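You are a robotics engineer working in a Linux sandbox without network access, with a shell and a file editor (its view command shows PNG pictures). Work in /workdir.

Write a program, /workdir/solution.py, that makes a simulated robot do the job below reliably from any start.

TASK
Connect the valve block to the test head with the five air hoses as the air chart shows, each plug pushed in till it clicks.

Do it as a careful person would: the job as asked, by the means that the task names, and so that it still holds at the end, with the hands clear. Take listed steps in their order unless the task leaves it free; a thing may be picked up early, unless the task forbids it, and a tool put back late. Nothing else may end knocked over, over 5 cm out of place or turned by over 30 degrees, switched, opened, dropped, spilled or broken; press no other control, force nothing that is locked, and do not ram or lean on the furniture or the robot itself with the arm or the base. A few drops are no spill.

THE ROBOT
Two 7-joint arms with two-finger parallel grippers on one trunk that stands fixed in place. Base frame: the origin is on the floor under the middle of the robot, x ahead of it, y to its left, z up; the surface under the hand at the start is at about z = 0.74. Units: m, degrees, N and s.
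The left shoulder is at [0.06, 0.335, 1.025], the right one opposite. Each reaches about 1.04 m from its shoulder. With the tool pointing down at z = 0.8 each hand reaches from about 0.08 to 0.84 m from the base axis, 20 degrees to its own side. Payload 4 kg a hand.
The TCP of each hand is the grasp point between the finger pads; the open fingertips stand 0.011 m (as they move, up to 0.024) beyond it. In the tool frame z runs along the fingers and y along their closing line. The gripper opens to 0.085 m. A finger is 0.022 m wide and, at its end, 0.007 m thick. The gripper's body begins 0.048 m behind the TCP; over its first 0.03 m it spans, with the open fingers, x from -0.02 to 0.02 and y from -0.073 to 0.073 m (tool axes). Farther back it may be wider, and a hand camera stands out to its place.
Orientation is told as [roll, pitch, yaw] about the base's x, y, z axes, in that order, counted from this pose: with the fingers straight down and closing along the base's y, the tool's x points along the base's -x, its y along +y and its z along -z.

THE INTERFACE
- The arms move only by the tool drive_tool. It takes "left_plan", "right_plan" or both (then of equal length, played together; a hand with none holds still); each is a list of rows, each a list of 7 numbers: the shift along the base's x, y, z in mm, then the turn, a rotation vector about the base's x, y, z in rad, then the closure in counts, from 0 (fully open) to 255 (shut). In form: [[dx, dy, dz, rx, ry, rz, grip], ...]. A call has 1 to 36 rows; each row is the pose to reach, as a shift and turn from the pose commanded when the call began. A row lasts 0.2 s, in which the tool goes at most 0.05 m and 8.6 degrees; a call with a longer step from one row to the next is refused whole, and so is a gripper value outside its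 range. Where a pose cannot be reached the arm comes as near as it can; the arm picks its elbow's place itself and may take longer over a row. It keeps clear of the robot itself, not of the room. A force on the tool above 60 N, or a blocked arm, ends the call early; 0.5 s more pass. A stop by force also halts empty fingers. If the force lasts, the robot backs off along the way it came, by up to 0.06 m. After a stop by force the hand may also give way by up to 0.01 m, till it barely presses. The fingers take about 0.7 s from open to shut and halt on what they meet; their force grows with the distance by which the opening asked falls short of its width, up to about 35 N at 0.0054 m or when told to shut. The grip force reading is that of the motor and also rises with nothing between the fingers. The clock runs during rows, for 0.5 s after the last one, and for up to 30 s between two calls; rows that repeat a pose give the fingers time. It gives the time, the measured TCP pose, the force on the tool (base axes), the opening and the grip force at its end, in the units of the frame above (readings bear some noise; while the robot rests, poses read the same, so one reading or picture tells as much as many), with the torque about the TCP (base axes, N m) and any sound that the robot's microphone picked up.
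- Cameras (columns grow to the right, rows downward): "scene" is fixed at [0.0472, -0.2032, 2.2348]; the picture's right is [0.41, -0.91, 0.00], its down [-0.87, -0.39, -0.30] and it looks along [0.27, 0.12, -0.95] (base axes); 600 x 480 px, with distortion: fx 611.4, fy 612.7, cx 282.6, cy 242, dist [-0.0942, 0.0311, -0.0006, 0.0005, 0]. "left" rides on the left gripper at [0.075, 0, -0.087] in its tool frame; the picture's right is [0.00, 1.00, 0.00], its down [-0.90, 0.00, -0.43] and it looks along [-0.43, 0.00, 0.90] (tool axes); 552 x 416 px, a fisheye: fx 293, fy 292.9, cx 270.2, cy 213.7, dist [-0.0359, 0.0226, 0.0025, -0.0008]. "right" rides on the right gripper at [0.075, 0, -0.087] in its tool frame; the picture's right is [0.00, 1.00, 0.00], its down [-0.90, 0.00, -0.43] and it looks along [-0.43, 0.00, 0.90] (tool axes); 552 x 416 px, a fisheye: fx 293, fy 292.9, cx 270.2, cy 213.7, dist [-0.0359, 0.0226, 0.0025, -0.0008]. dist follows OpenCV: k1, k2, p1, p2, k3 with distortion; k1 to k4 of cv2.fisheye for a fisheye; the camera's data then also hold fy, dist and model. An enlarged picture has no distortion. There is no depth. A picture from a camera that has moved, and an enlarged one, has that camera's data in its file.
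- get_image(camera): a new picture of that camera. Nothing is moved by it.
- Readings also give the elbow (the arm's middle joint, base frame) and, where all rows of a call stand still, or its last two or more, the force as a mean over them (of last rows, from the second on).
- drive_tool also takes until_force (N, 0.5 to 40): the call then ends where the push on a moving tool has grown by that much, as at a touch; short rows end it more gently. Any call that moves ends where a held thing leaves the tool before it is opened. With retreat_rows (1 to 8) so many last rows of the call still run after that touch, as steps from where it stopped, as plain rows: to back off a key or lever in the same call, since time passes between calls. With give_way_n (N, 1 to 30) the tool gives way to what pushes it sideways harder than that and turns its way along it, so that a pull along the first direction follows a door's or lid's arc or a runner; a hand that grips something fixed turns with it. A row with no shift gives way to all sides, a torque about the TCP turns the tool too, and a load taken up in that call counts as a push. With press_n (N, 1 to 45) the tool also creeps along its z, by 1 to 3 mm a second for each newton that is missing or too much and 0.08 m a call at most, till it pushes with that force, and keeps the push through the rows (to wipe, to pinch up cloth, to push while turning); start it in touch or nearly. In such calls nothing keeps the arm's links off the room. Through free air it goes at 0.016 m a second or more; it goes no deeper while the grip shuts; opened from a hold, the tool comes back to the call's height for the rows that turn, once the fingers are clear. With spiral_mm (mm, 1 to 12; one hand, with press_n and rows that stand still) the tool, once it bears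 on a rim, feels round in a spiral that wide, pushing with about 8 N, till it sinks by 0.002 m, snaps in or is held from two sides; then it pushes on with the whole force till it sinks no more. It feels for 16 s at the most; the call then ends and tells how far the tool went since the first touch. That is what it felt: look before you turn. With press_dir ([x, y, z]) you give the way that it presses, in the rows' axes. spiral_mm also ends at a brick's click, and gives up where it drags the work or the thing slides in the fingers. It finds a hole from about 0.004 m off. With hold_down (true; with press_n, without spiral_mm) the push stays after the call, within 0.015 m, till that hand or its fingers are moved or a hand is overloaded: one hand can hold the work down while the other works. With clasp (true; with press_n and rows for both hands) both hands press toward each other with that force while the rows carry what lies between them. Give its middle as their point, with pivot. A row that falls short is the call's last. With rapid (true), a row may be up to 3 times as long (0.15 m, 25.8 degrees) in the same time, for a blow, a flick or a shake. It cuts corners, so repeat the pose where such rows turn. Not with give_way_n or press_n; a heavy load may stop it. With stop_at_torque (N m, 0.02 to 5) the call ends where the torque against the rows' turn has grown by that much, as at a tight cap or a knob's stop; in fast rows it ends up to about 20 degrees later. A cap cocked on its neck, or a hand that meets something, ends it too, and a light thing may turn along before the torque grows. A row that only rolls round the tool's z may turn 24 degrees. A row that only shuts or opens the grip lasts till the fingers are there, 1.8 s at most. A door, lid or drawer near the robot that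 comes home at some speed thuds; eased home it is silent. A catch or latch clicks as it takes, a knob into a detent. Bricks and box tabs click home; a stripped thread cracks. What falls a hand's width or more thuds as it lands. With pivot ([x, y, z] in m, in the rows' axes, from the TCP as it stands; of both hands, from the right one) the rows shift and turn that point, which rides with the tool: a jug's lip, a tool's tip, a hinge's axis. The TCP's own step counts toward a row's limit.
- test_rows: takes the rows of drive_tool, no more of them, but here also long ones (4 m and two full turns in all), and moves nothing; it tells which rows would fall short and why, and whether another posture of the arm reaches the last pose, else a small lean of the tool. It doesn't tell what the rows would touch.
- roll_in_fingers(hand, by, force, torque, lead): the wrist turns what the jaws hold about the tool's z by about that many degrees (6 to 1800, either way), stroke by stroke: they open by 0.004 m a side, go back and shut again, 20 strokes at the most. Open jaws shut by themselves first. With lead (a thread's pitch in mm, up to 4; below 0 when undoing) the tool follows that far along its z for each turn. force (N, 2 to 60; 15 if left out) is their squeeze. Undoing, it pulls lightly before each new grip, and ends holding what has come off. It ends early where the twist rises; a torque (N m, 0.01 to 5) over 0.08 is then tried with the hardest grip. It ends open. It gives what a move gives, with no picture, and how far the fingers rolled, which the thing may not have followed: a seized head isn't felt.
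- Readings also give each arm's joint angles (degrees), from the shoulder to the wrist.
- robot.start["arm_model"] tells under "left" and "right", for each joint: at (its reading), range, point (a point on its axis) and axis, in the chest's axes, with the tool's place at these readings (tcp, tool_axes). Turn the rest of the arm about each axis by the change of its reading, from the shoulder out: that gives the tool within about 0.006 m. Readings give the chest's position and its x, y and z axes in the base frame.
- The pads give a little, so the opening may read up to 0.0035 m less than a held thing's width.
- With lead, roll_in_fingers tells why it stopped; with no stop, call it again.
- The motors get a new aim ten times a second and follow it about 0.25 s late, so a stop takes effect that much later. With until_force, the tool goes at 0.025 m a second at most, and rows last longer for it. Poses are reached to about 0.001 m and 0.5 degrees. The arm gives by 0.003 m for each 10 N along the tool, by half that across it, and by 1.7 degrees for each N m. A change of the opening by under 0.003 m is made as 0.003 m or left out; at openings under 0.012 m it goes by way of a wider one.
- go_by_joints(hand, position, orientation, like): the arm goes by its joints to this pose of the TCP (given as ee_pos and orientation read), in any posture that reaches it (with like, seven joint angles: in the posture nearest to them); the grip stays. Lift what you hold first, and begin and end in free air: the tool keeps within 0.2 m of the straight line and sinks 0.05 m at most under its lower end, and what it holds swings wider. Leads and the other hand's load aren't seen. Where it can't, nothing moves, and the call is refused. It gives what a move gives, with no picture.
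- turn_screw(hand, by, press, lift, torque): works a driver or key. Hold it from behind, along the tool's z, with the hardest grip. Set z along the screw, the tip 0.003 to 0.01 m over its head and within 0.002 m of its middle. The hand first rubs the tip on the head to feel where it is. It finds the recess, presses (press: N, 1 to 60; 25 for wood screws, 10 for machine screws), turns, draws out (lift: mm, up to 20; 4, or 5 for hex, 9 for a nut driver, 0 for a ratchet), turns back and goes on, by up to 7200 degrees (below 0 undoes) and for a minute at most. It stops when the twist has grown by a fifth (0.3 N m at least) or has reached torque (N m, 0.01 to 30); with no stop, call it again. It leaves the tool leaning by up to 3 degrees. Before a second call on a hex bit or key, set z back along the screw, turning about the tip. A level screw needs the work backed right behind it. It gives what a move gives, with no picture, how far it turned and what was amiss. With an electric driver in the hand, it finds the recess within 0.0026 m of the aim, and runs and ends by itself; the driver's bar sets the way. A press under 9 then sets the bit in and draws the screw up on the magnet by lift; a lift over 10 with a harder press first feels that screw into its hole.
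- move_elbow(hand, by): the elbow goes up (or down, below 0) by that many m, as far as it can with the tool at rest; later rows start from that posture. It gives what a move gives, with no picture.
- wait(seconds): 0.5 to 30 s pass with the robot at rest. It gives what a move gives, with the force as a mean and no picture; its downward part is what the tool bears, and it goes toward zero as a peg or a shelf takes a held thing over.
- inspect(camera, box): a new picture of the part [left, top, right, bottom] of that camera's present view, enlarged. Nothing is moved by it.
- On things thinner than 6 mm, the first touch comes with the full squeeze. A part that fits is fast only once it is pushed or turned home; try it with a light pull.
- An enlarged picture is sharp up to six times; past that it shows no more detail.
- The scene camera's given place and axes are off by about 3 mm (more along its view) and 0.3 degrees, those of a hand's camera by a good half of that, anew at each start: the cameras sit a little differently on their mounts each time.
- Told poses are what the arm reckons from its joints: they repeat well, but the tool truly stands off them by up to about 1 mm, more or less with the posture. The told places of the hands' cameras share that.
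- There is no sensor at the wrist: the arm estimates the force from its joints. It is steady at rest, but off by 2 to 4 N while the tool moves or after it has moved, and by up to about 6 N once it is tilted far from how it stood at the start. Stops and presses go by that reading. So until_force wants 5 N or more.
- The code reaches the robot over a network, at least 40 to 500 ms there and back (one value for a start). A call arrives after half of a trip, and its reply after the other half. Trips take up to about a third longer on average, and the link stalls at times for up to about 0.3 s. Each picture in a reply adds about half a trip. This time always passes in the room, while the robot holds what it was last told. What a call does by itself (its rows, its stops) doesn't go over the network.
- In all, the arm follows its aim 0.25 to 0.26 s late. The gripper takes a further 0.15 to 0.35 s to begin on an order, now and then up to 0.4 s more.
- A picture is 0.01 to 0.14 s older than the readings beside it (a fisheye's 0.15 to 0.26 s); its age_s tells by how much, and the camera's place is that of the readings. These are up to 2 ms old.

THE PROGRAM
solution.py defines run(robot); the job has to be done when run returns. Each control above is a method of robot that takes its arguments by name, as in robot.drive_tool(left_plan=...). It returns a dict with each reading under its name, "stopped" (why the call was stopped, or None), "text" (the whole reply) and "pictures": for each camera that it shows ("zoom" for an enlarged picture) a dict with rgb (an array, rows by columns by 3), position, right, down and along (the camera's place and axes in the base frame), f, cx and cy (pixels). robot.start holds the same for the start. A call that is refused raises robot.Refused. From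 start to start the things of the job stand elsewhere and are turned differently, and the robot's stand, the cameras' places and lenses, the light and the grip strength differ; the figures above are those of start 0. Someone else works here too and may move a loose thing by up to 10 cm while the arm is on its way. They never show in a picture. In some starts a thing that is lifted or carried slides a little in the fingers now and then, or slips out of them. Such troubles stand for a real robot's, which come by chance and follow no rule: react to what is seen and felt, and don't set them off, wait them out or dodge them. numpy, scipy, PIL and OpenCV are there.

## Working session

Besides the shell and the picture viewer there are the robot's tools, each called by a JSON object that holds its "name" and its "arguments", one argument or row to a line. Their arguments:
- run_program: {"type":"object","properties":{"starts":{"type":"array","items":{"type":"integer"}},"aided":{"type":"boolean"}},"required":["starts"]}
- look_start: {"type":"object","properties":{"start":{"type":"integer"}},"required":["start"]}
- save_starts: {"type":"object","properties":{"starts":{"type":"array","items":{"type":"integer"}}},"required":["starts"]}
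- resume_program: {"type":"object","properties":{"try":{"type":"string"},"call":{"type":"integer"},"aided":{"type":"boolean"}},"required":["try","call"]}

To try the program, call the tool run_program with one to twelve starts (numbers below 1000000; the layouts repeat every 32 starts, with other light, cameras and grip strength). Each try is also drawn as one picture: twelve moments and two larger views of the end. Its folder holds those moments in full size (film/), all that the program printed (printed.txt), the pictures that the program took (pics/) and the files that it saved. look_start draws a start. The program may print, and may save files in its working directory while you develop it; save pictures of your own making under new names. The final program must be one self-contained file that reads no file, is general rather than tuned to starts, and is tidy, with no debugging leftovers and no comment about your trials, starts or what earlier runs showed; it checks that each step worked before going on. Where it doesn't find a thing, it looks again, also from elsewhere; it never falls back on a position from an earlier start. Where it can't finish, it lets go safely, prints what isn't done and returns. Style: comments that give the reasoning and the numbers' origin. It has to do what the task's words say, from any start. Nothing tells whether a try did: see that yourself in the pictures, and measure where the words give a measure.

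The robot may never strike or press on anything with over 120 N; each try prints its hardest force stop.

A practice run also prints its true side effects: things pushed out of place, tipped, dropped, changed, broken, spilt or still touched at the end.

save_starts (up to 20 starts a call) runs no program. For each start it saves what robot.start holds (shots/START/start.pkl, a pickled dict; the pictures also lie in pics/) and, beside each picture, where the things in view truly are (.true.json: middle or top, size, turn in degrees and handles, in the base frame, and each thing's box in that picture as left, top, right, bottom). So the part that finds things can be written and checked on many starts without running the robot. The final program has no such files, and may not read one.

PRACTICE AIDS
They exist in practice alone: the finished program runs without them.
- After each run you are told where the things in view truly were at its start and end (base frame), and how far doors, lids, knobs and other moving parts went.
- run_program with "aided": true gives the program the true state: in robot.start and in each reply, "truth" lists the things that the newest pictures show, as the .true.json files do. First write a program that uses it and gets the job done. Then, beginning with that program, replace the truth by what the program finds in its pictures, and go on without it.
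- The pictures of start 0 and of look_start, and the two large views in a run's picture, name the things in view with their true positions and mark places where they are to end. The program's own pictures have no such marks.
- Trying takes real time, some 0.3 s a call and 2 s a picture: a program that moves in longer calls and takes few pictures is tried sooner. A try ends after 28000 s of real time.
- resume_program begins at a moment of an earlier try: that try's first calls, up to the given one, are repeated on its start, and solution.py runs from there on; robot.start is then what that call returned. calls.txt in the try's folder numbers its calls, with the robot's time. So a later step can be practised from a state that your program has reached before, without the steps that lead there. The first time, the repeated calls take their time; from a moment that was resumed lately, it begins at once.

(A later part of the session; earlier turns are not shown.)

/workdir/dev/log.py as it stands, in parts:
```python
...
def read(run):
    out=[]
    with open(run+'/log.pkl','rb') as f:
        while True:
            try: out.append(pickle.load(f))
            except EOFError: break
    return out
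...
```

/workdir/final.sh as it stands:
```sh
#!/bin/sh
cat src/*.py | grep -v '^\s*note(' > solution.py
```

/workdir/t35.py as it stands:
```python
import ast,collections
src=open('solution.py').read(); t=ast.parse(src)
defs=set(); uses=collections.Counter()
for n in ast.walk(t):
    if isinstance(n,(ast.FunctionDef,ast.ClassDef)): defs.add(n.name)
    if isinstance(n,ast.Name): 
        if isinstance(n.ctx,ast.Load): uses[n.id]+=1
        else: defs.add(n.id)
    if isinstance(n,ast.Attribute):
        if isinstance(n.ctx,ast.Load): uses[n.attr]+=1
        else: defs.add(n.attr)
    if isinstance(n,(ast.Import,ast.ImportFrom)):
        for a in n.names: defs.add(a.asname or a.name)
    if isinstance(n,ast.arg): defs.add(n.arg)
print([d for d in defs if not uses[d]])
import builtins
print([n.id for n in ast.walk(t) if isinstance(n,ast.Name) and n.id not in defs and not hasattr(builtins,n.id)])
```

```bash
cd /workdir && cat src/35_plug.py src/40_plan.py | grep -v '^\s*note('
```

```text
# ======================================================================== a plug from close by

def paint(view, colour):
    """How strongly each pixel has this colour. It mixes linearly, so its edges lie true."""
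    rgb = cv2.GaussianBlur(view.rgb, (0, 0), 1.5) / view.balance
    hue, chroma = hue_and_chroma(rgb, 0.0001)
    strength = chroma * rgb.max(-1)
    if colour == "white":
        # The root lifts the white sleeve's dim sides above their shadow.
        return (10 * np.sqrt(np.maximum(rgb.min(-1) - strength, 0.75 * np.median(rgb)))).astype(np.float32)
    return (strength * ramp(hue_gap(hue, colour), 45, 20)).astype(np.float32)


def plug_points(pose, shape):
    """Points given as (from the tip, leftward, up) on a plug with pose (x, y, z, yaw, pitch)."""
    yaw, pitch = pose[3:]
    axes = np.array([-heading(yaw, pitch), heading(yaw + np.pi / 2), heading(yaw, pitch + np.pi / 2)])
    return pose[:3] + (shape - [GRIP_AT, 0, 0]) @ axes


def sleeve_outline(view, pose, colour):
    """Points of the sleeve (plug frame) on its outline in this picture, and the outward normals."""
    turn = np.linspace(0, 2 * np.pi, 40, endpoint=False)
    shape = np.vstack([np.column_stack([np.full(40, s), r * np.cos(turn), r * np.sin(turn)]) for s, r in
                       ((HEX_END, 0.007), (HEX_END + 0.001, SLEEVE_RADIUS), (SLEEVE_END, SLEEVE_RADIUS),
                        (PLUG_END, TAPER_RADIUS))])
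    pixels = view.project(plug_points(pose, shape))
    ring = cv2.convexHull(pixels.astype(np.float32), returnPoints=False).ravel()
    ring = np.r_[ring, ring[0]]
    run = arc_lengths(pixels[ring])
    at = (np.arange(100) + 0.5) / 100 * run[-1]
    points = np.column_stack([np.interp(at, run, shape[ring, k]) for k in range(3)])
    normals = unit(np.diff(pixels[ring], axis=0))[np.searchsorted(run, at) - 1] @ [[0, -1], [1, 0]]
    normals *= np.sign(np.sum(normals * (view.project(plug_points(pose, points)) - pixels.mean(0))))
    # The colour goes on where the hose leaves the sleeve, and white goes on in the steel hex.
    keep = (points[:, 0] < SLEEVE_END + 0.001) | (abs(points[:, 1]) > HOSE_RADIUS + 0.0003)
    if colour == "white":
        keep &= points[:, 0] > HEX_END + 0.002
    return points[keep], normals[keep]


def fit_plug(views, colour, guess, spread, search):
    """Fits the sleeve's outline to enlarged pictures; the score is the share that lies on edges.

    spread tells how far (x, y, z, yaw, pitch) may be off the guess; search lists rough offsets to try.
    """
    images = [paint(view, colour) for view in views]
    start = np.r_[guess.point, guess.yaw, guess.pitch]
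    scales = [view.focal[0] / np.linalg.norm(guess.point - view.position) for view in views]

    def across(k, pose, outline, steps):
        pixels = views[k].project(plug_points(pose, outline[0]))
        lines = (pixels[:, None] + scales[k] * steps[:, None] * outline[1][:, None]).astype(np.float32)
        return pixels, cv2.remap(images[k], lines[..., 0], lines[..., 1], cv2.INTER_LINEAR, None, cv2.BORDER_REPLICATE)

    outline = sleeve_outline(views[-1], start, colour)
    steps = np.array([-0.003, -0.0015, 0.0015, 0.003])
    pose = max((start + offset for offset in search),
               key=lambda p: (across(-1, p, outline, steps)[1] @ [1, 1, -1, -1]).sum())
    for reach in (0.003, 0.002, 0.001, 0.001):
        steps, edges, total = np.arange(-reach, reach, 0.0001), [], 0
        for k, view in enumerate(views):
            outline = sleeve_outline(view, pose, colour)
            pixels, profiles = across(k, pose, outline, steps)
            fall = -ndimage.gaussian_filter1d(profiles, 2, order=1, mode="nearest")
            # A true edge loses a good part of the sleeve's colour within half a millimetre.
            contrast = np.median(across(k, pose, outline, np.array([-0.003, 0.003]))[1] @ [1, -1])
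            found = fall.max(1) > max(0.02 * contrast, 0.4)
            # The sleeve's facets make edges too: take the outermost of the strong ones.
            strong = (fall > 0.5 * fall.max(1, keepdims=True)) & (fall == ndimage.maximum_filter1d(fall, 5))
            last = np.where(strong, steps, -1).max(1, keepdims=True)
            offsets = np.array([peak_at(line, steps) for line in (fall * (steps > last - 0.00025))[found]])
            points, normals = (part[found] for part in outline)
            edges.append((points, normals, pixels[found] + scales[k] * offsets[:, None] * normals))
            total += len(found)

        def misses(p):
            return np.concatenate([np.sum((view.project(plug_points(p, points)) - pixels) * normals, 1) / scale
                                   for view, scale, (points, normals, pixels) in zip(views, scales, edges)])

        # Edge errors of 0.15 mm are usual, but neighbouring points share theirs; stray edges count less.
        pose = optimize.least_squares(lambda p: np.r_[np.arcsinh(misses(p) / 0.0003), (p - start) / spread], pose,
                                      x_scale=spread).x
    return Plug(pose[:3], *pose[3:], score=np.sum(abs(misses(pose)) < 0.0004) / total)


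def grid(*ranges):
    return np.stack(np.meshgrid(*ranges, indexing="ij"), -1).reshape(-1, len(ranges))


def fit_lying_plug(views, colour, guess):
    """A plug on the bench, or on a hose there, up to 12 mm and 15 degrees off the guess."""
    shifts = np.arange(-0.012, 0.0121, 0.002)
    return fit_plug(views, colour, guess, np.array([0.01, 0.01, 0.0003, 0.3, 0.01]),
                    grid(shifts, shifts, [0.0], np.radians([-15, -7.5, 0, 7.5, 15]), [0.0]))


def fit_seated_plug(view, colour, guess):
    """A plug in a port: it may stand out by up to its nipple's length, and has 2 degrees of play."""
    search = np.outer(np.arange(-NIPPLE_END, 0.002, 0.001), [*guess.axis, 0.0, 0.0])
    return fit_plug([view], colour, guess, np.array([0.01, 0.001, 0.0002, 0.04, 0.01]), search)


def fit_held_plug(view, colour, guess):
    """A plug between the pads, seen from behind with its nipple in front of a coupler.

    The sleeve's width tells its distance, and then its length from rear rim to tip tells its tilt,
    to about a degree. The score is the contrast at its flanks or at its tip, whichever is fainter.
    """
    def ring(from_tip, radius, degrees):
        """Points on both sides of the plug at these angles from its top, and the outward directions."""
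        from_tip, radius, turn = (np.tile(v, 2) for v in np.broadcast_arrays(from_tip, radius, np.radians(degrees)))
        outward = np.column_stack([0 * turn, np.sin(turn) * np.repeat([1, -1], len(turn) // 2), np.cos(turn)])
        return radius[:, None] * outward + np.outer(from_tip - GRIP_AT, [1, 0, 0]), outward

    rgb = cv2.GaussianBlur(view.rgb, (0, 0), 1.2) / view.balance
    bench = np.median(rgb[:len(rgb) // 6], (0, 1))
    # In the pads' shade a white sleeve is hardly brighter than the bench.
    sleeve = 0.75 * ramp((rgb / bench).min(-1), 0.9, 1.4) if colour == "white" else colour_maps(rgb, bench)[colour] / 2
    taper = np.array([0, 0, 0, 0, 1, 2, 3]) / 6
    # Each image falls outward: the colour against the bench, the sleeve's dark flanks against the
    # pads, the steel against the brass. The twelve-sided sleeve looks 0.2 mm slimmer than a round one.
    edges = [(sleeve, *ring(PLUG_END - taper * (PLUG_END - SLEEVE_END),
                            TAPER_RADIUS + taper * (SLEEVE_RADIUS - TAPER_RADIUS), [135, 127, 120] + [110] * 4)),
             (-np.log(rgb.mean(-1) + 10), *ring(np.linspace(0.027, 0.039, 7), SLEEVE_RADIUS - 0.0002, 90)),
             (-brassiness(rgb), *ring(CHAMFER, NIPPLE_RADIUS, np.linspace(5, 75, 7)))]
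    # A pose is counted in these steps: along the plug, aside, away from the camera, yaw and pitch.
    steps = np.zeros((5, 5))
    steps[:2, :3] = 0.0005 * heading(guess.yaw), 0.0005 * heading(guess.yaw + np.pi / 2)
    steps[2, :3] = 0.002 * unit(guess.point - view.position)
    steps[3:, 3:] = np.diag(np.radians([0.5, 1.5]))

    def poses(offsets):
        return np.r_[guess.point, guess.yaw, guess.pitch] + offsets @ steps

    def contrasts(offsets, reach):
        places, (yaw, pitch) = poses(offsets)[:, None, :3], poses(offsets)[:, 3:].T
        axes = np.array([-heading(yaw, pitch), heading(yaw + np.pi / 2, 0 * yaw),
                         heading(yaw, pitch + np.pi / 2)]).transpose(2, 0, 1)
        sides = [[view.sample(places + (points + side * outward) @ axes, image.astype(np.float32))
                  for side in (-reach, reach)] for image, points, outward in edges]
        return np.array([np.tanh((inner - outer) / 0.6).mean(1) for inner, outer in sides])

    def best_of(offsets, reach):
        fits = np.concatenate([contrasts(part, reach).sum(0) for part in np.array_split(offsets, 8)])
        return offsets[(fits - 0.003 * np.sum((offsets / [8, 1, 2, 3, 8]) ** 2, 1)).argmax()]

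    best = best_of(grid(np.arange(-20, 21), [-1, 0, 1], np.arange(-6, 5), [0], np.arange(-12, 25)), 0.0006)
    for size in (0.5, 0.5, 0.25, 0.25, 0.125):
        best = best_of(best + size * grid(*[np.arange(-2, 3)] * 5), 0.0003)
    pose = poses(best)
    return Plug(pose[:3], *pose[3:], score=contrasts(best[None], 0.0003)[1:].min())


def held_colour(view):
    """The colour of the hose that comes out from between the pads on the camera's side."""
    rgb = cv2.GaussianBlur(view.rgb, (0, 0), 1.2) / view.balance
    maps = colour_maps(rgb, np.median(rgb[:len(rgb) // 6], (0, 1)))
    line = view.from_tool(grid(np.linspace(0.0, 0.016, 17), [0.0], [FINGERTIP - HOSE_RADIUS - 0.002]))
    return max(COLOURS, key=lambda colour: view.sample(line[None], maps[colour]).mean())


# ======================================================================== where the hands may grip

GRIP_OPENING = 0.024                            # 4 mm to spare on each side of a sleeve
HOSE_OPENING = 0.017
MOST_LEAN = np.radians(13)                      # with more, the upper pad misses a sleeve's middle
PAD_HALF, FINGER_THICKNESS = 0.011, 0.007
# The nearly shut gripper in slices: height above the fingertips, reach toward the plug's tip,
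# reach toward the hose (where the camera stands out), half width.
SLICES = [(0.0, 0.011, 0.011, 0.019), (0.03, 0.011, 0.011, 0.021), (0.041, 0.02, 0.02, 0.033),
          (0.051, 0.02, 0.02, 0.043), (0.072, 0.02, 0.02, 0.06), (0.093, 0.02, 0.02, 0.066),
          (0.099, -0.055, 0.098, 0.023), (0.112, 0.038, 0.038, 0.04), (0.16, 0.047, 0.1, 0.05),
          (0.22, 0.05, 0.05, 0.05)]
GRIPPER = np.array([[a, b, height] for height, ahead, behind, half in SLICES
                    for a in (ahead, -behind) for b in (-half, 0.0, half)])
# The bench that is free for laying plugs down, from the middle between the two rows of ports.
FRONT_EDGE, FRONT_LIMIT, SIDE_LIMIT = -0.31, -0.285, 0.56


def placed(shape, points, yaws):
    """A shape given as (ahead, leftward[, up]), set at each of the points with each one's yaw."""
    flat = np.multiply.outer(np.exp(1j * np.asarray(yaws)), shape[:, 0] + 1j * shape[:, 1])
    up = shape[:, 2] if shape.shape[1] > 2 else 0.0
    return np.asarray(points)[..., None, :] + np.stack([flat.real, flat.imag, 0 * flat.real + up], -1)


def fixture_gap(rows, seated, points):
    """Distance of points from the fixtures, their couplers and the seated plugs."""
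    gap = np.inf
    for hand, row in rows.items():
        local = row.local(points)
        boxes = [(near, far, 0.0, half, -PORT_HEIGHT, top - PORT_HEIGHT) for near, far, half, top in row.boxes]
        boxes += [(0.0, COUPLER_LENGTH, 0.0, 2 * PORT_PITCH + COUPLER_RADIUS, -COUPLER_RADIUS, COUPLER_RADIUS)]
        boxes += [(-0.045, 0.0, (2 - port) * PORT_PITCH, SLEEVE_RADIUS, -SLEEVE_RADIUS, SLEEVE_RADIUS)
                  for side, port in seated if side == hand]
        for near, far, aside, half, low, high in boxes:
            outside = np.maximum([near, aside - half, low] - local, local - [far, aside + half, high])
            gap = np.minimum(gap, np.linalg.norm(np.maximum(outside, 0), axis=-1))
    return gap


def wrist_room(hand, points, yaws, lean):
    """How far the wrist stays outside the elbow's limit with the fingertips at these points."""
    up = placed(np.array([[0.0, -np.sin(lean), np.cos(lean)]]), np.zeros(3), yaws)[..., 0, :]
    return np.linalg.norm(points + (FINGERTIP + WRIST) * up - SHOULDER * [1, SIDE[hand], 1], axis=-1) - NEAREST


def outward(hand, yaws):
    """Degrees by which that wrist must turn outward to get to these yaws; it has -20 to 284."""
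    return np.degrees(SIDE[hand] * Arms.wrist_yaw(hand, yaws))


def least_lean(hand, point, yaw):
    """The roll about a plug's axis that lets the hand reach it close to its shoulder; None if none does."""
    leans = sorted(np.linspace(-MOST_LEAN, MOST_LEAN, 27), key=abs)
    return next((lean for lean in leans if wrist_room(hand, point, yaw, lean) > 0), None)


def way_in(view, plug, colours, rows, seated):
    """How the fingers get to a plug that is seen from straight above, among hoses of these colours.

    None if they can come down open; else the nearest offset at which they pass when shut.
    """
    rgb = cv2.GaussianBlur(view.rgb, (0, 0), 1.5) / view.balance
    maps = colour_maps(rgb, np.median(rgb, (0, 1)))
    hoses = sum((maps[colour] for colour in colours), np.zeros(rgb.shape[:2], np.float32))

    def blocked(offsets, half_width):
        shape = grid(np.linspace(-PAD_HALF - 0.002, PAD_HALF + 0.002, 9), np.linspace(-half_width, half_width, 13))
        points = placed(shape, plug.point + offsets, np.full(len(offsets), plug.yaw))
        ahead = points[..., :1] - rows["left"].middle[0]
        return (view.sample(points + hanging_height(ahead) * UP, hoses) > 0.5).mean(-1)

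    if blocked(np.zeros((1, 3)), GRIP_OPENING / 2 + FINGER_THICKNESS)[0] < 0.02:
        return None
    offsets = grid(*[np.arange(-0.033, 0.034, 0.003)] * 2, [0.0])
    gaps = fixture_gap(rows, seated, placed(GRIPPER, plug.point + offsets + 0.01 * UP, np.full(len(offsets), plug.yaw)))
    costs = np.linalg.norm(offsets, axis=-1) + blocked(offsets, FINGER_THICKNESS + 0.003) + (gaps.min(-1) < 0.003)
    return offsets[costs.argmin()]


def hanging_curve(first, second):
    """About where a hose lies once it joins these two ports: a Bezier loop of its length."""
    t = np.linspace(0, 1, 150)[:, None]
    a, b = (port - [PLUG_END - NIPPLE_END, 0, 0] for port in (first, second))

    def loop(depth):
        return a + (b - a) * t * t * (3 - 2 * t) - 3 * t * (1 - t) * [depth, 0, 0]

    return loop(min(np.arange(0.05, 0.35, 0.005), key=lambda d: abs(arc_lengths(loop(d))[-1] - HOSE_LENGTH)))


# ======================================================================== how a hose follows a hand

# A hose with its plugs is taken as a springy chain that rubs on the bench; places are x + iy.
# Its stiffness (m^2) and friction (per m, and where it touches another hose), in units of a plug's
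# friction, match the shapes that such a hose takes when it is dragged.
LINKS, STIFFNESS, HOSE_FRICTION, CROSSING_FRICTION = 14, 0.03, 6.0, 0.4
< truncated lines 262-428 >
...# both hands work at once
            rooms.append((chains[:, 0] - chains[:, -1]).imag - 0.27)
        others = {other: self.finger_room(self.rooms[other], places, yaws) for other in self.loose if other != colour}
        return places, yaws, np.min(rooms, 0), self.finger_room(self.hanging_room, places, yaws), others

    def can_take(self, colour, among_loops=False):
        """Whether this hose's loose plugs can be gripped as they lie: cleanly, or by parting the loops."""
        rooms = [self.plug_rooms(colour, hand, self.chains[colour][None])[2:] for hand in self.plugs[colour]]
        return all(min([own, *others.values()]) > 0 and (among_loops or loops > 0) for own, loops, others in rooms)

    def lift(self, colour, tugged):
        """How far this hose's plugs go up where they lie, and how far each goes in to give it slack.

        A slack hose would bow out on the bench and sweep its neighbours along, so it is lifted high
        and almost taut; but less high under couplers or seated plugs.
        """
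        offsets = self.chains[colour] - flat(self.bench.middle)
        nearest = -offsets.real[abs(offsets.imag) < 0.24].max(initial=-1.0)
        height = np.interp(nearest, [0.04, 0.15] if self.seated else [0.005, 0.02], [0.03, 0.085])
        # Connected hoses across it may hold its middle down; then each half needs an S-bend's extra length.
        held_down = tugged and self.fenced(self.chains[colour]).any()
        return height, max(0.006, held_down * 0.6 * height ** 2 / (0.4 * HOSE_LENGTH))

    # ---- the order of connecting ----

    def costs_of(self, colour, chains, travel):
        """With this hose lying as each of the chains (after a hand's travel): the trouble if it is
        connected before each loose hose, and if after it. Its own place holds what no order helps."""
        k = self.loose.index(colour)
        before, after = np.zeros((2, len(chains), len(self.loose)))
        others = [(j, other) for j, other in enumerate(self.loose) if j != k]
        # A hose is mapped to 1 mm; the forecast for a moved one is rougher, the further it goes.
        doubt = 0.007 + 0.08 * travel if np.any(travel) else 0.001
        for hand in self.plugs[colour]:
            places, yaws, own, loops, rooms = self.plug_rooms(colour, hand, chains)
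            # The further a plug lies toward a fixture, inside the loops or over the bench's edge,
            # the more moves it takes to get it out.
            offset = places - flat(self.bench.middle)
            depth = np.max([np.clip(np.minimum(offset.real + 0.07, 0.29 - abs(offset.imag)), 0, 0.1),
                            self.fenced(places) * (offset.real - FRONT_LIMIT), FRONT_EDGE - offset.real], 0)
            before[:, k] += lacking(np.minimum(own, loops), doubt) * (1 + 4 * depth)
            for other in self.connected:
                before[:, k] += 0.15 * lacking(self.loop_gap(other, places), doubt)
            for j, other in others:
                before[:, j] += 0.8 * lacking(rooms[other], doubt)
                # Loops hang within 15 mm of their forecast, and the fingers need 15 more.
                after[:, j] += 0.7 * lacking(self.loop_gap(other, places) - 0.025, doubt + 0.015)
        after[:, k] = before[:, k]
        # Points 5 mm apart along the hose and its plugs, with its radius there.
        shares = np.linspace(-0.75, LINKS + 0.75, 125)
        link = np.clip(shares.astype(int), 0, LINKS - 1)
        line = chains[:, link] + (shares - link) * np.diff(chains)[:, link]
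        radius = np.where(abs(shares - LINKS / 2) > LINKS / 2 - 0.3, SLEEVE_RADIUS, HOSE_RADIUS)
        for j, other in others:
            # A hose that is drawn from under another one takes that along; all else equal, far ones go first.
            nearer = self.chains[other].real.mean() - chains.real.mean(-1)
            before[:, j] += 0.4 * self.under[colour, other] + 0.3 * np.maximum(nearer, 0)
            after[:, j] += 0.4 * self.under[other, colour] + 0.3 * np.maximum(-nearer, 0)
            for hand in self.plugs[other]:
                place, yaw, _, _, rooms = self.plug_rooms(other, hand, self.chains[other][None])
                before[:, j] += 0.7 * lacking(self.loop_gap(colour, place) - 0.025, 0.016)
                local = (line - place) * np.exp(-1j * yaw)
                room = np.maximum(abs(local.real) - PAD_HALF, abs(local.imag) - GRIP_OPENING / 2 - FINGER_THICKNESS)
                room = (room - radius).min(-1) - 0.001 if np.any(travel) else rooms[colour]
                after[:, j] += 0.8 * lacking(room, doubt)
        return before, after

    def troubles(self, costs):
        """The trouble of each order, given the costs of each hose going before each other one."""
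        turn = np.argsort(self.orders)
        return np.einsum("...ab,oab->...o", costs, turn[:, :, None] <= turn[:, None])

    def next_hose(self, setbacks):
        """The hose that is best connected now; None if none can be taken."""
        troubles = self.troubles(self.costs)
        ready = [(troubles[self.orders[:, 0] == k].min() + 0.15 * setbacks[colour] + len(self.plugs[colour]), colour)
                 for k, colour in enumerate(self.loose) if self.can_take(colour)]
        return min(ready)[1] if ready else None

    # ---- moving a hose aside ----

    def grips(self, colour, tried):
        """The best place to grip each link of this hose. Earlier grips ('tried') count against it."""
        chain, curve = self.chains[colour], flat(self.hoses[colour].curve)
        options = [(flat(plug.point), plug.yaw, GRIP_OPENING) for plug in self.plugs[colour].values() if plug]
        # Behind a seated plug the hose is still so high in the air that the map misplaces it.
        seats = [chain[END[hand]] for hand in HANDS if hand not in self.plugs[colour]]
        options += [(curve[i], np.angle(curve[i + 4] - curve[i - 4]), HOSE_OPENING) for i in range(6, len(curve) - 6, 2)
                    if all(abs(curve[i] - seat) > 0.14 for seat in seats)
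                    and curve[i].real > self.bench.middle[0] + FRONT_EDGE]
        best = {}
        for place, along, opening in options:
            link, point = int(abs(chain[1:] + chain[:-1] - 2 * place).argmin()), self.on_bench(place)
            hand = HANDS[2 * link >= LINKS]
            room = self.finger_room(self.free[colour], place, along, opening)
            # Fingers that stand on a neighbour still reach a plug, but not a thin hose.
            cost = (0.15 * ramp(room, 0.004, 0.0) + (60 if opening == GRIP_OPENING else 300) * max(-room, 0)
                    + 0.6 * (self.finger_room(self.hanging_room, place, along, opening) < 0)
                    + 0.5 * (self.bench.maps[colour][self.bench.cell(point)] < 0.5)
                    + sum(0.3 if abs(place - other) < 0.02 else 0.1 for other in tried))
            for yaw in sorted((along, along + np.pi), key=lambda y: abs(outward(hand, y) - 90)):
                lean = least_lean(hand, point, yaw)
                if lean is None or (lean and opening == HOSE_OPENING) or abs(outward(hand, yaw) - 132) > 152:
                    continue
                if self.body_room(place, yaw) > 0 and (link not in best or cost < best[link].cost):
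                    best[link] = Grip(cost, hand, point, yaw, lean, opening)
        return best

    def swept(self, colour, chains, place):
        """The area (m^2) through which this hose, lifted at that place, would push other hoses."""
        now, area = self.chains[colour], np.zeros(len(chains))
        for other in self.loose:
            if other != colour and not self.under[other, colour]:   # it rides over those below it
                (start,), (nearest,) = beside(now[None], self.chains[other])
                pushed = -beside(chains, self.chains[other])[0] * np.sign(start) + 2 * HOSE_RADIUS
                low = 1.0 if self.under[colour, other] else ramp(abs(now[nearest] - place), 0.03, RAISED)
                area += np.nansum(np.maximum(pushed, 0) * low, -1) * HOSE_LENGTH / LINKS
        return area

    def forecast(self, colour, link, place, moves, turns, caught):
        """How the hose lies when it is held by that link at each step of these moves, and once let go there."""
        now, held = self.chains[colour], [link, link + 1]
        friction = np.r_[1.0, np.full(LINKS - 1, HOSE_FRICTION * HOSE_LENGTH / LINKS), 1.0]
        friction += CROSSING_FRICTION * (self.free[colour][self.bench.cell(self.on_bench(now))] < 0.009)
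        for hand in set(HANDS) - set(self.plugs[colour]):
            friction[[END[hand], END[hand] + int(SIDE[hand])]] = 1000.0
        lifted = friction * np.clip(abs(now - place) / RAISED, 0.05, 1.0) ** 2
        trailing = np.where(np.arange(LINKS + 1) <= link, "left" in caught, "right" in caught)
        chains, outcomes = [np.tile(now, (moves.shape[1], 1))], []
        for move, turn in zip(moves, turns):
            places = (place + move)[:, None] + np.outer(np.exp(1j * turn), now[held] - place)
            chains.append(settle(chains[-1], lifted, trailing & self.fenced(chains[-1]), held, places))
            outcomes.append(settle(chains[-1], friction, trailing & self.fenced(chains[-1])))
        return np.array(chains[1:]), np.array(outcomes)

    def bumps(self, colour, place, outcomes):
        """The risk from a dragged plug, which shoves what it runs into or is turned aside by it."""
        now, risk = self.chains[colour], np.zeros(outcomes.shape[:2])
        for end in (END[hand] for hand in self.plugs[colour]):
            if abs(now[end] - place) > 0.05:
                path = np.concatenate([np.full((1, risk.shape[1]), now[end]), outcomes[..., end]])
                tips = self.on_bench(path - np.diff(path, axis=0, prepend=path[:1]) / 2)
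                for other in self.rooms.keys() - {colour}:
                    near = self.rooms[other][self.bench.cell(tips)] < 0.01
                    risk += (0.1 if self.under[other, colour] else 0.25) * np.maximum.accumulate(near[1:] & ~near[:-1])
                risk += 0.25 * np.maximum.accumulate(fixture_gap(self.rows, self.seated, tips[1:] + 0.005 * UP) < 0.015)
        return risk

    def shifts(self, colour, link, grip, caution):
        """Tries straight moves from this grip in steps of 2 cm, and returns the best as a Shift."""
        now, curve, hand, place = self.chains[colour], self.hoses[colour].curve, grip.hand, flat(grip.point)
        bearings = np.radians([0, 15, 30, 55, 90, 125, 150, 165])
        # A plug that hangs over the edge has to be swung right round in one go, or it slides back.
        overboard = now.real.min() < self.bench.middle[0] + FRONT_EDGE
        rates = np.radians([-12, -8, 8, 12] if overboard else [-4, 0, 4])
        bearings, rates = grid(grip.yaw + np.r_[bearings, bearings + np.pi], rates).T
        steps = np.arange(1, 12)[:, None]
        moves, turns = 0.02 * steps * np.exp(1j * bearings), steps * rates
        caught = [side for side in self.plugs[colour]
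                  if self.fenced(now[END[side]]) and abs(now[END[side]] - place) > 0.01]
        held, outcomes = self.forecast(colour, link, place, moves, turns, caught)

        points = self.on_bench(place + moves)
        allowed = ((self.body_room(place + moves, grip.yaw + turns) > -0.001)
                   & (wrist_room(hand, points, grip.yaw + turns, grip.lean) > -0.002)
                   & (abs(outward(hand, grip.yaw) + SIDE[hand] * np.degrees(turns) - 132) < 152)
                   & (SIDE[hand] * (points - self.bench.middle)[..., 1] > -0.2))
        # Fingers that cross a connected hose drag it along and pull its plug out, unless they pass above it.
        clearance = np.clip(self.hanging_room[self.bench.cell(grip.point)] - 0.003, 0.012, 0.022)
        high = np.logical_or.accumulate(self.hanging_room[self.bench.cell(points)] < clearance)
        if caught:
            # A plug among the loops comes out only the way it went in: drawn back by its hose.
            behind = {"left": now[max(link - 2, 0)], "right": now[min(link + 3, LINKS)]}
            allowed &= np.any([np.cos(bearings - np.angle(place - behind[side])) > 0.75 for side in caught], 0)
        elif np.any((abs(flat(curve) - place) < RAISED) & (self.bench.maps[colour][self.bench.cell(curve)] < 0.3)):
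            allowed &= ~high                            # it would lift the hose that covers it
        for side in HANDS:
            end, links = END[side], link if side == "left" else link - LINKS
            if side in caught:
                # Once it comes free it springs straight, which must not fling it over the edge.
                sprung = held[..., link] - links * (held[..., link + 1] - held[..., link]) - flat(self.bench.middle)
                allowed &= (sprung.real > -0.24) | (outcomes[..., end].real - self.bench.middle[0] > -0.16)
            elif side not in self.plugs[colour]:
                tether = max(abs(links) * HOSE_LENGTH / LINKS - 0.04, abs(place - now[end]))    # to a seated plug
                allowed &= abs(place + moves - now[end]) < tether
        allowed &= sharpest(held) < max(MOST_BEND, sharpest(now) + 0.1)
        offsets, start = outcomes - flat(self.bench.middle), now - flat(self.bench.middle)
        allowed &= np.all((offsets.real > np.minimum(FRONT_LIMIT, start.real - 0.005))
                          & (abs(offsets.imag) < np.maximum(SIDE_LIMIT, abs(start.imag) + 0.005)), -1)
        allowed = np.logical_and.accumulate(allowed)
        if not allowed.any():
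            return None
        risks = (0.6 * abs(moves) + 0.15 * high + self.bumps(colour, place, outcomes))[allowed]
        moves, turns, high, outcomes = moves[allowed], turns[allowed], high[allowed], outcomes[allowed]
        risks += 150 * self.swept(colour, outcomes, place)
        k, costs = self.loose.index(colour), np.tile(self.costs, (len(moves), 1, 1))
        costs[:, k], costs[:, :, k] = self.costs_of(colour, outcomes, abs(moves))
        gains = self.troubles(self.costs).min() - self.troubles(costs).min(-1) - grip.cost - caution * risks
        best = gains.argmax()
        return Shift(gains[best], colour, grip, self.on_bench(moves[best]) * [1, 1, 0], turns[best],
                     HIGH_LIFT if high[best] else LOW_LIFT)

    def best_shift(self, tried, caution=1.0):
        """The Shift that lessens the trouble most for its risk; None if nothing can be moved."""
        # Only hoses that have a part in the best order's trouble are worth moving.
        turn = np.argsort(self.orders[self.troubles(self.costs).argmin()])
        costs = self.costs * (turn[:, None] <= turn)
        parts = np.maximum(costs.max(0), costs.max(1))
        shifts = [self.shifts(colour, link, grip, caution) for colour, part in zip(self.loose, parts) if part > 0.25
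                  for link, grip in self.grips(colour, tried[colour]).items()]
        return max(filter(None, shifts), key=lambda shift: shift.gain, default=None)
```

```bash
cd /workdir && ./final.sh && python t35.py; awk 'length>120' solution.py; grep -n "note(\|true_hold\|truth\|open(\|pickle\|imwrite" solution.py; python -c "exec(open('solution.py').read())"; wc -l solution.py; python -m pyflakes solution.py 2>&1 | head
```

```text
['__init__', '_']
['refusal', 'trouble', 'trouble', 'trouble', 'trouble', 'refusal']
1896 solution.py
python3.13: No module named pyflakes
```

{"name": "run_program", "arguments": {
  "starts": [136,137,138,140,141,142,143,144]
}}

```text
start 136: the program ran to its end; ended at 377 s after 179 calls; force stops 0; side effects: none; picture: runs/046_start136/film.png
truly, at the start (base frame, m): blue air hose middle [0.348, -0.012, 0.745]; blue hose plug middle [0.372, 0.272, 0.748], turned 175.0 degrees; blue hose plug middle [0.315, -0.295, 0.748], turned -7.0 degrees; red air hose middle [0.335, -0.088, 0.744]; red hose plug middle [0.317, 0.196, 0.748], turned -178.0 degrees; red hose plug middle [0.351, -0.372, 0.748], turned -2.0 degrees; green air hose middle [0.48, -0.032, 0.744]; green hose plug middle [0.535, 0.248, 0.748], turned 169.0 degrees; green hose plug middle [0.425, -0.312, 0.748], turned -11.0 degrees; yellow air hose middle [0.559, -0.03, 0.744]; yellow hose plug middle [0.59, 0.253, 0.748], turned 174.0 degrees; yellow hose plug middle [0.527, -0.314, 0.748], turned -6.0 degrees; white air hose middle [0.485, -0.15, 0.744]; white hose plug middle [0.548, 0.128, 0.748], turned 167.0 degrees; white hose plug middle [0.421, -0.427, 0.748], turned -13.0 degrees
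truly, at the end (base frame, m): blue air hose middle [0.429, -0.062, 0.767]; blue hose plug middle [0.57, 0.03, 0.792], turned 90.0 degrees; blue hose plug middle [0.57, -0.158, 0.792], turned 90.0 degrees; red air hose middle [0.438, -0.045, 0.772]; red hose plug middle [0.57, 0.102, 0.792], turned 90.0 degrees; red hose plug middle [0.57, -0.194, 0.792], turned 90.0 degrees; green air hose middle [0.429, -0.137, 0.766]; green hose plug middle [0.57, -0.042, 0.792], turned 90.0 degrees; green hose plug middle [0.57, -0.23, 0.792], turned 90.0 degrees; yellow air hose middle [0.447, -0.1, 0.765]; yellow hose plug middle [0.57, 0.066, 0.792], turned 90.0 degrees; yellow hose plug middle [0.57, -0.266, 0.792], turned 90.0 degrees; white air hose middle [0.44, -0.15, 0.766]; white hose plug middle [0.57, -0.006, 0.792], turned 90.0 degrees; white hose plug middle [0.57, -0.302, 0.792], turned 89.0 degrees
All five hoses are connected as the chart shows.

start 137: the program ran to its end; ended at 297 s after 154 calls; force stops 0; side effects: none; picture: runs/046_start137/film.png
truly, at the start (base frame, m): blue air hose middle [0.314, 0.077, 0.746]; blue hose plug middle [0.352, 0.355, 0.748], turned -175.0 degrees; blue hose plug middle [0.235, -0.195, 0.748], turned -14.0 degrees; red air hose middle [0.287, 0.019, 0.744]; red hose plug middle [0.283, 0.302, 0.748], turned 172.0 degrees; red hose plug middle [0.294, -0.264, 0.748], turned -6.0 degrees; green air hose middle [0.426, -0.066, 0.744]; green hose plug middle [0.456, 0.215, 0.748], turned -177.0 degrees; green hose plug middle [0.388, -0.346, 0.748], turned 1.0 degrees; yellow air hose middle [0.5, 0.013, 0.744]; yellow hose plug middle [0.518, 0.297, 0.748], turned 176.0 degrees; yellow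 hose plug middle [0.482, -0.271, 0.748], turned -4.0 degrees; white air hose middle [0.399, 0.01, 0.745]; white hose plug middle [0.385, 0.294, 0.748], turned 176.0 degrees; white hose plug middle [0.446, -0.27, 0.748], turned 12.0 degrees
truly, at the end (base frame, m): blue air hose middle [0.379, 0.038, 0.767]; blue hose plug middle [0.52, 0.13, 0.792], turned 90.0 degrees; blue hose plug middle [0.52, -0.058, 0.792], turned 90.0 degrees; red air hose middle [0.388, 0.056, 0.773]; red hose plug middle [0.52, 0.202, 0.792], turned 90.0 degrees; red hose plug middle [0.52, -0.094, 0.792], turned 90.0 degrees; green air hose middle [0.379, -0.036, 0.766]; green hose plug middle [0.52, 0.058, 0.792], turned 90.0 degrees; green hose plug middle [0.52, -0.13, 0.792], turned 90.0 degrees; yellow air hose middle [0.397, -0.001, 0.765]; yellow hose plug middle [0.52, 0.166, 0.792], turned 90.0 degrees; yellow hose plug middle [0.52, -0.166, 0.792], turned 90.0 degrees; white air hose middle [0.39, -0.054, 0.765]; white hose plug middle [0.52, 0.094, 0.792], turned 90.0 degrees; white hose plug middle [0.52, -0.202, 0.792], turned 90.0 degrees
All five hoses are connected as the chart shows.

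start 138: the program ran to its end; ended at 397 s after 174 calls; force stops 0; side effects: none; picture: runs/046_start138/film.png
truly, at the start (base frame, m): blue air hose middle [0.318, 0.041, 0.744]; blue hose plug middle [0.315, 0.326, 0.748], turned -180.0 degrees; blue hose plug middle [0.32, -0.244, 0.748], turned 1.0 degrees; red air hose middle [0.398, 0.107, 0.744]; red hose plug middle [0.426, 0.391, 0.748], turned 174.0 degrees; red hose plug middle [0.37, -0.176, 0.748], turned -6.0 degrees; green air hose middle [0.503, -0.101, 0.746]; green hose plug middle [0.562, 0.176, 0.748], turned 163.0 degrees; green hose plug middle [0.474, -0.384, 0.748], turned -4.0 degrees; yellow air hose middle [0.532, 0.109, 0.744]; yellow hose plug middle [0.525, 0.394, 0.748], turned -179.0 degrees; yellow hose plug middle [0.539, -0.176, 0.748], turned 1.0 degrees; white air hose middle [0.512, 0.039, 0.744]; white hose plug middle [0.51, 0.323, 0.748], turned 177.0 degrees; white hose plug middle [0.514, -0.246, 0.748], turned -1.0 degrees; air chart middle [0.818, 0.278, 0.873], turned -101.0 degrees
truly, at the end (base frame, m): blue air hose middle [0.427, 0.038, 0.774]; blue hose plug middle [0.57, 0.13, 0.792], turned 90.0 degrees; blue hose plug middle [0.57, -0.058, 0.792], turned 90.0 degrees; red air hose middle [0.446, 0.04, 0.769]; red hose plug middle [0.57, 0.202, 0.792], turned 90.0 degrees; red hose plug middle [0.57, -0.094, 0.792], turned 90.0 degrees; green air hose middle [0.428, -0.04, 0.768]; green hose plug middle [0.57, 0.058, 0.792], turned 90.0 degrees; green hose plug middle [0.57, -0.13, 0.792], turned 90.0 degrees; yellow air hose middle [0.445, -0.003, 0.767]; yellow hose plug middle [0.57, 0.166, 0.792], turned 90.0 degrees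; yellow hose plug middle [0.57, -0.166, 0.792], turned 90.0 degrees; white air hose middle [0.446, -0.031, 0.766]; white hose plug middle [0.57, 0.094, 0.792], turned 89.0 degrees; white hose plug middle [0.57, -0.201, 0.792], turned 89.0 degrees; air chart middle [0.818, 0.278, 0.873], turned -101.0 degrees
All five hoses are connected as the chart shows.

start 140: the program ran to its end; ended at 382 s after 159 calls; force stops 0; side effects: none; picture: runs/046_start140/film.png
truly, at the start (base frame, m): blue air hose middle [0.262, -0.111, 0.745]; blue hose plug middle [0.314, 0.167, 0.749], turned 162.0 degrees; blue hose plug middle [0.255, -0.395, 0.748], turned 1.0 degrees; red air hose middle [0.293, -0.032, 0.744]; red hose plug middle [0.282, 0.253, 0.748], turned -180.0 degrees; red hose plug middle [0.294, -0.316, 0.748], turned -1.0 degrees; green air hose middle [0.44, -0.118, 0.744]; green hose plug middle [0.47, 0.166, 0.748], turned 174.0 degrees; green hose plug middle [0.41, -0.401, 0.748], turned -6.0 degrees; yellow air hose middle [0.36, 0.023, 0.744]; yellow hose plug middle [0.328, 0.306, 0.748], turned -174.0 degrees; yellow hose plug middle [0.392, -0.261, 0.748], turned 6.0 degrees; white air hose middle [0.507, 0.027, 0.744]; white hose plug middle [0.555, 0.308, 0.748], turned 170.0 degrees; white hose plug middle [0.46, -0.254, 0.748], turned -10.0 degrees; air chart middle [0.726, 0.314, 0.873], turned -88.0 degrees
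truly, at the end (base frame, m): blue air hose middle [0.378, -0.012, 0.767]; blue hose plug middle [0.52, 0.08, 0.792], turned 90.0 degrees; blue hose plug middle [0.52, -0.108, 0.792], turned 90.0 degrees; red air hose middle [0.388, 0.005, 0.773]; red hose plug middle [0.52, 0.152, 0.792], turned 90.0 degrees; red hose plug middle [0.52, -0.144, 0.792], turned 90.0 degrees; green air hose middle [0.379, -0.086, 0.766]; green hose plug middle [0.52, 0.008, 0.792], turned 90.0 degrees; green hose plug middle [0.52, -0.18, 0.792], turned 90.0 degrees; yellow air hose middle [0.397, -0.05, 0.765]; yellow hose plug middle [0.52, 0.116, 0.792], turned 90.0 degrees; yellow hose plug middle [0.52, -0.216, 0.792], turned 90.0 degrees; white air hose middle [0.39, -0.102, 0.765]; white hose plug middle [0.52, 0.044, 0.792], turned 90.0 degrees; white hose plug middle [0.52, -0.252, 0.792], turned 90.0 degrees; air chart middle [0.726, 0.314, 0.873], turned -88.0 degrees
All five hoses are connected as the chart shows.

start 141: the program ran to its end; ended at 352 s after 162 calls; force stops 0; side effects: none; picture: runs/046_start141/film.png
truly, at the start (base frame, m): blue air hose middle [0.264, 0.011, 0.744]; blue hose plug middle [0.279, 0.296, 0.748], turned 177.0 degrees; blue hose plug middle [0.248, -0.273, 0.748], turned -3.0 degrees; red air hose middle [0.313, -0.086, 0.744]; red hose plug middle [0.312, 0.199, 0.748], turned 180.0 degrees; red hose plug middle [0.313, -0.371, 0.748], turned 0.0 degrees; green air hose middle [0.432, -0.151, 0.746]; green hose plug middle [0.326, 0.104, 0.75], turned -140.0 degrees; green hose plug middle [0.452, -0.431, 0.748], turned -2.0 degrees; yellow air hose middle [0.477, 0.047, 0.744]; yellow hose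 plug middle [0.475, 0.332, 0.748], turned -176.0 degrees; yellow hose plug middle [0.47, -0.238, 0.748], turned 0.0 degrees; white air hose middle [0.403, 0.028, 0.744]; white hose plug middle [0.387, 0.312, 0.748], turned -177.0 degrees; white hose plug middle [0.419, -0.257, 0.748], turned 3.0 degrees; air chart middle [0.726, 0.296, 0.873], turned -84.0 degrees
truly, at the end (base frame, m): blue air hose middle [0.378, -0.011, 0.769]; blue hose plug middle [0.52, 0.08, 0.792], turned 90.0 degrees; blue hose plug middle [0.52, -0.108, 0.792], turned 90.0 degrees; red air hose middle [0.389, 0.004, 0.768]; red hose plug middle [0.52, 0.152, 0.792], turned 90.0 degrees; red hose plug middle [0.52, -0.144, 0.792], turned 90.0 degrees; green air hose middle [0.378, -0.086, 0.767]; green hose plug middle [0.52, 0.008, 0.792], turned 89.0 degrees; green hose plug middle [0.52, -0.18, 0.792], turned 90.0 degrees; yellow air hose middle [0.397, -0.05, 0.765]; yellow hose plug middle [0.52, 0.116, 0.792], turned 90.0 degrees; yellow hose plug middle [0.52, -0.216, 0.792], turned 89.0 degrees; white air hose middle [0.39, -0.103, 0.766]; white hose plug middle [0.52, 0.044, 0.792], turned 90.0 degrees; white hose plug middle [0.52, -0.252, 0.792], turned 90.0 degrees; air chart middle [0.726, 0.296, 0.873], turned -84.0 degrees
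All five hoses are connected as the chart shows.

start 142: the program ran to its end; ended at 394 s after 163 calls; force stops 0; side effects: none; picture: runs/046_start142/film.png
truly, at the start (base frame, m): blue air hose middle [0.435, 0.092, 0.746]; blue hose plug middle [0.476, 0.373, 0.748], turned 173.0 degrees; blue hose plug middle [0.353, -0.179, 0.748], turned -24.0 degrees; red air hose middle [0.389, 0.01, 0.744]; red hose plug middle [0.378, 0.294, 0.748], turned 176.0 degrees; red hose plug middle [0.418, -0.272, 0.748], turned 1.0 degrees; green air hose middle [0.535, 0.097, 0.744]; green hose plug middle [0.601, 0.374, 0.748], turned 167.0 degrees; green hose plug middle [0.47, -0.181, 0.748], turned -13.0 degrees; yellow air hose middle [0.606, -0.069, 0.744]; yellow hose plug middle [0.607, 0.216, 0.748], turned 180.0 degrees; yellow hose plug middle [0.606, -0.354, 0.748], turned 0.0 degrees; white air hose middle [0.576, 0.007, 0.744]; white hose plug middle [0.601, 0.291, 0.748], turned 174.0 degrees; white hose plug middle [0.55, -0.276, 0.748], turned -5.0 degrees; air chart middle [0.849, 0.231, 0.873], turned -97.0 degrees
truly, at the end (base frame, m): blue air hose middle [0.478, 0.037, 0.768]; blue hose plug middle [0.62, 0.13, 0.792], turned 90.0 degrees; blue hose plug middle [0.62, -0.058, 0.792], turned 90.0 degrees; red air hose middle [0.488, 0.055, 0.773]; red hose plug middle [0.62, 0.202, 0.792], turned 90.0 degrees; red hose plug middle [0.62, -0.094, 0.792], turned 90.0 degrees; green air hose middle [0.479, -0.036, 0.767]; green hose plug middle [0.62, 0.058, 0.792], turned 90.0 degrees; green hose plug middle [0.62, -0.13, 0.792], turned 90.0 degrees; yellow air hose middle [0.496, 0.0, 0.767]; yellow hose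 plug middle [0.62, 0.166, 0.792], turned 90.0 degrees; yellow hose plug middle [0.62, -0.166, 0.792], turned 90.0 degrees; white air hose middle [0.491, -0.053, 0.764]; white hose plug middle [0.62, 0.094, 0.792], turned 90.0 degrees; white hose plug middle [0.62, -0.202, 0.792], turned 90.0 degrees; air chart middle [0.849, 0.231, 0.873], turned -97.0 degrees
All five hoses are connected as the chart shows.

start 143: the program ran to its end; ended at 481 s after 201 calls; force stops 0; side effects: none; picture: runs/046_start143/film.png
truly, at the start (base frame, m): blue air hose middle [0.327, 0.011, 0.746]; blue hose plug middle [0.361, 0.294, 0.748], turned 173.0 degrees; blue hose plug middle [0.264, -0.264, 0.748], turned -22.0 degrees; red air hose middle [0.305, -0.068, 0.744]; red hose plug middle [0.31, 0.216, 0.748], turned 176.0 degrees; red hose plug middle [0.313, -0.352, 0.748], turned -3.0 degrees; green air hose middle [0.472, 0.066, 0.744]; green hose plug middle [0.447, 0.35, 0.748], turned -177.0 degrees; green hose plug middle [0.476, -0.217, 0.748], turned -7.0 degrees; yellow air hose middle [0.456, -0.076, 0.746]; yellow hose plug middle [0.525, 0.2, 0.748], turned 168.0 degrees; yellow hose plug middle [0.388, -0.353, 0.748], turned -11.0 degrees; white air hose middle [0.498, -0.056, 0.745]; white hose plug middle [0.442, 0.222, 0.748], turned 17.0 degrees; white hose plug middle [0.548, -0.337, 0.749], turned -167.0 degrees; air chart middle [0.688, 0.334, 0.873], turned -72.0 degrees
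truly, at the end (base frame, m): blue air hose middle [0.378, -0.013, 0.767]; blue hose plug middle [0.52, 0.08, 0.792], turned 90.0 degrees; blue hose plug middle [0.52, -0.108, 0.792], turned 90.0 degrees; red air hose middle [0.388, 0.005, 0.773]; red hose plug middle [0.52, 0.152, 0.792], turned 90.0 degrees; red hose plug middle [0.52, -0.144, 0.792], turned 90.0 degrees; green air hose middle [0.379, -0.085, 0.768]; green hose plug middle [0.52, 0.008, 0.792], turned 90.0 degrees; green hose plug middle [0.52, -0.18, 0.792], turned 91.0 degrees; yellow air hose middle [0.397, -0.051, 0.765]; yellow hose plug middle [0.52, 0.116, 0.792], turned 90.0 degrees; yellow hose plug middle [0.52, -0.216, 0.792], turned 90.0 degrees; white air hose middle [0.391, -0.104, 0.768]; white hose plug middle [0.52, 0.044, 0.792], turned -89.0 degrees; white hose plug middle [0.52, -0.252, 0.792], turned -92.0 degrees; air chart middle [0.688, 0.334, 0.873], turned -72.0 degrees
All five hoses are connected as the chart shows.

start 144: the program ran to its end; ended at 404 s after 186 calls; force stops 0; side effects: none; picture: runs/046_start144/film.png
truly, at the start (base frame, m): blue air hose middle [0.363, -0.121, 0.744]; blue hose plug middle [0.348, 0.163, 0.748], turned -177.0 degrees; blue hose plug middle [0.378, -0.406, 0.748], turned 3.0 degrees; red air hose middle [0.384, -0.056, 0.744]; red hose plug middle [0.358, 0.227, 0.748], turned -175.0 degrees; red hose plug middle [0.41, -0.34, 0.748], turned 5.0 degrees; green air hose middle [0.506, -0.229, 0.748]; green hose plug middle [0.438, 0.046, 0.748], turned -162.0 degrees; green hose plug middle [0.586, -0.501, 0.748], turned 19.0 degrees; yellow air hose middle [0.478, -0.087, 0.745]; yellow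 hose plug middle [0.463, 0.195, 0.748], turned 175.0 degrees; yellow hose plug middle [0.523, -0.366, 0.748], turned 7.0 degrees; white air hose middle [0.503, -0.16, 0.746]; white hose plug middle [0.553, 0.119, 0.748], turned 178.0 degrees; white hose plug middle [0.443, -0.439, 0.748], turned -9.0 degrees; air chart middle [0.853, 0.188, 0.873], turned -85.0 degrees
truly, at the end (base frame, m): blue air hose middle [0.479, -0.11, 0.767]; blue hose plug middle [0.62, -0.02, 0.792], turned 90.0 degrees; blue hose plug middle [0.62, -0.208, 0.792], turned 90.0 degrees; red air hose middle [0.49, -0.095, 0.766]; red hose plug middle [0.62, 0.052, 0.792], turned 90.0 degrees; red hose plug middle [0.62, -0.244, 0.792], turned 90.0 degrees; green air hose middle [0.519, -0.248, 0.769]; green hose plug middle [0.62, -0.092, 0.792], turned 91.0 degrees; green hose plug middle [0.62, -0.28, 0.792], turned 91.0 degrees; yellow air hose middle [0.513, -0.155, 0.777]; yellow hose plug middle [0.62, 0.016, 0.792], turned 90.0 degrees; yellow hose plug middle [0.62, -0.316, 0.792], turned 89.0 degrees; white air hose middle [0.506, -0.203, 0.771]; white hose plug middle [0.62, -0.056, 0.792], turned 89.0 degrees; white hose plug middle [0.62, -0.352, 0.792], turned 90.0 degrees; air chart middle [0.853, 0.188, 0.873], turned -85.0 degrees
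All five hoses are connected as the chart shows.
```

View /workdir/runs/046_start144/film.png

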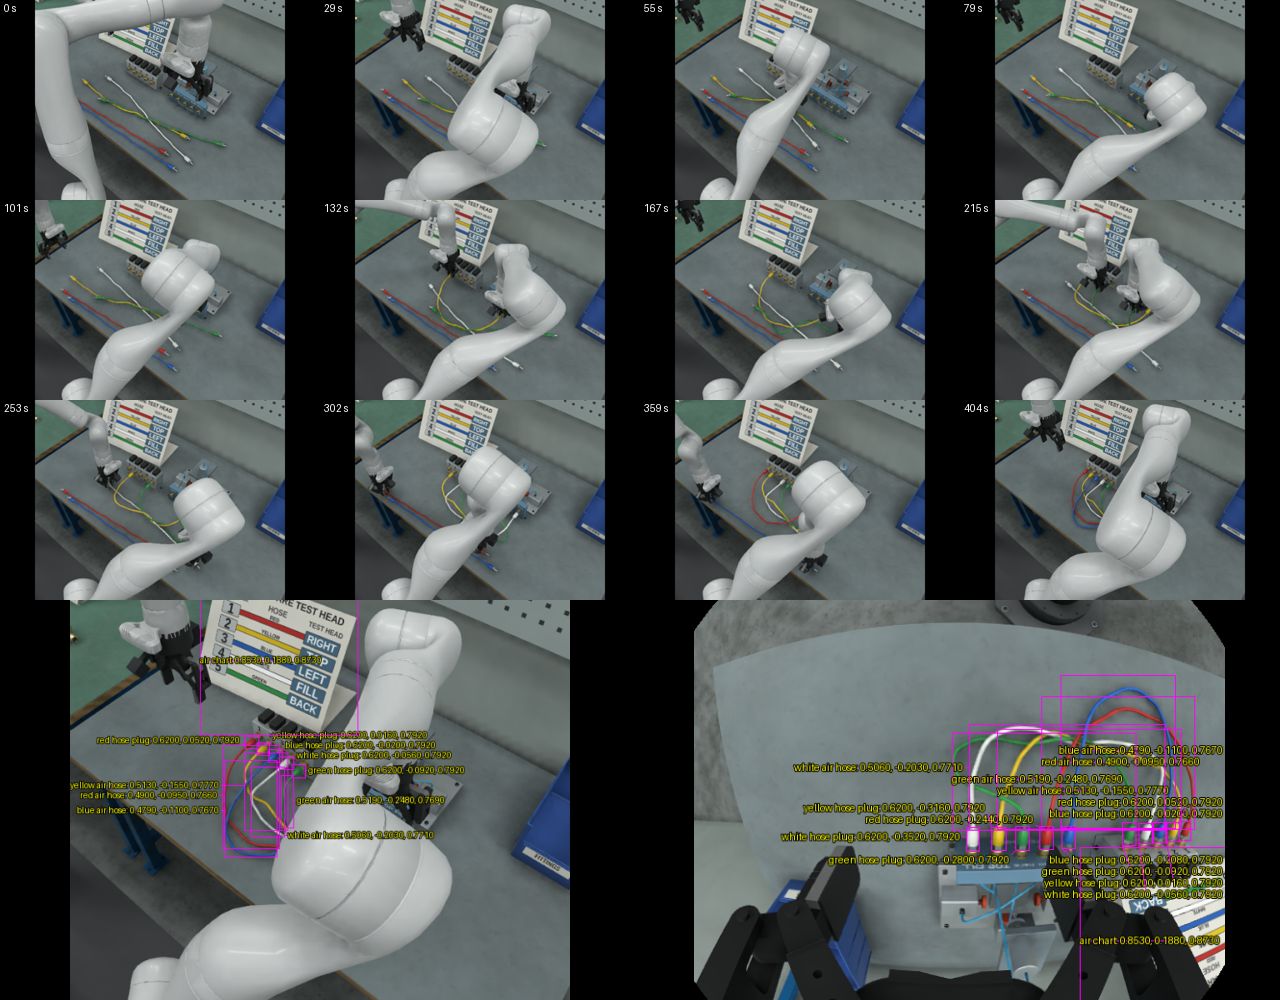

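```bash
cd /workdir && ls runs/046_start144/film; ls runs/046_start144/pics | grep -v json | tail -32 | tr '\n' ' '
```

```text
00_0s.png
01_29s.png
02_55s.png
03_79s.png
04_101s.png
05_132s.png
06_167s.png
07_215s.png
08_253s.png
09_302s.png
10_359s.png
11_404s.png
101_zoom.png 102_zoom.png 113_zoom.png 121_zoom.png 128_left.png 129_right.png 131_zoom.png 132_zoom.png 140_zoom.png 148_zoom.png 155_left.png 156_right.png 158_zoom.png 159_zoom.png 168_zoom.png 175_zoom.png 182_left.png 183_right.png 185_zoom.png 186_zoom.png 194_zoom.png 202_zoom.png 208_zoom.png 209_zoom.png 210_zoom.png 211_zoom.png 212_zoom.png 213_zoom.png 214_zoom.png 215_zoom.png 216_zoom.png 217_zoom.png 
```

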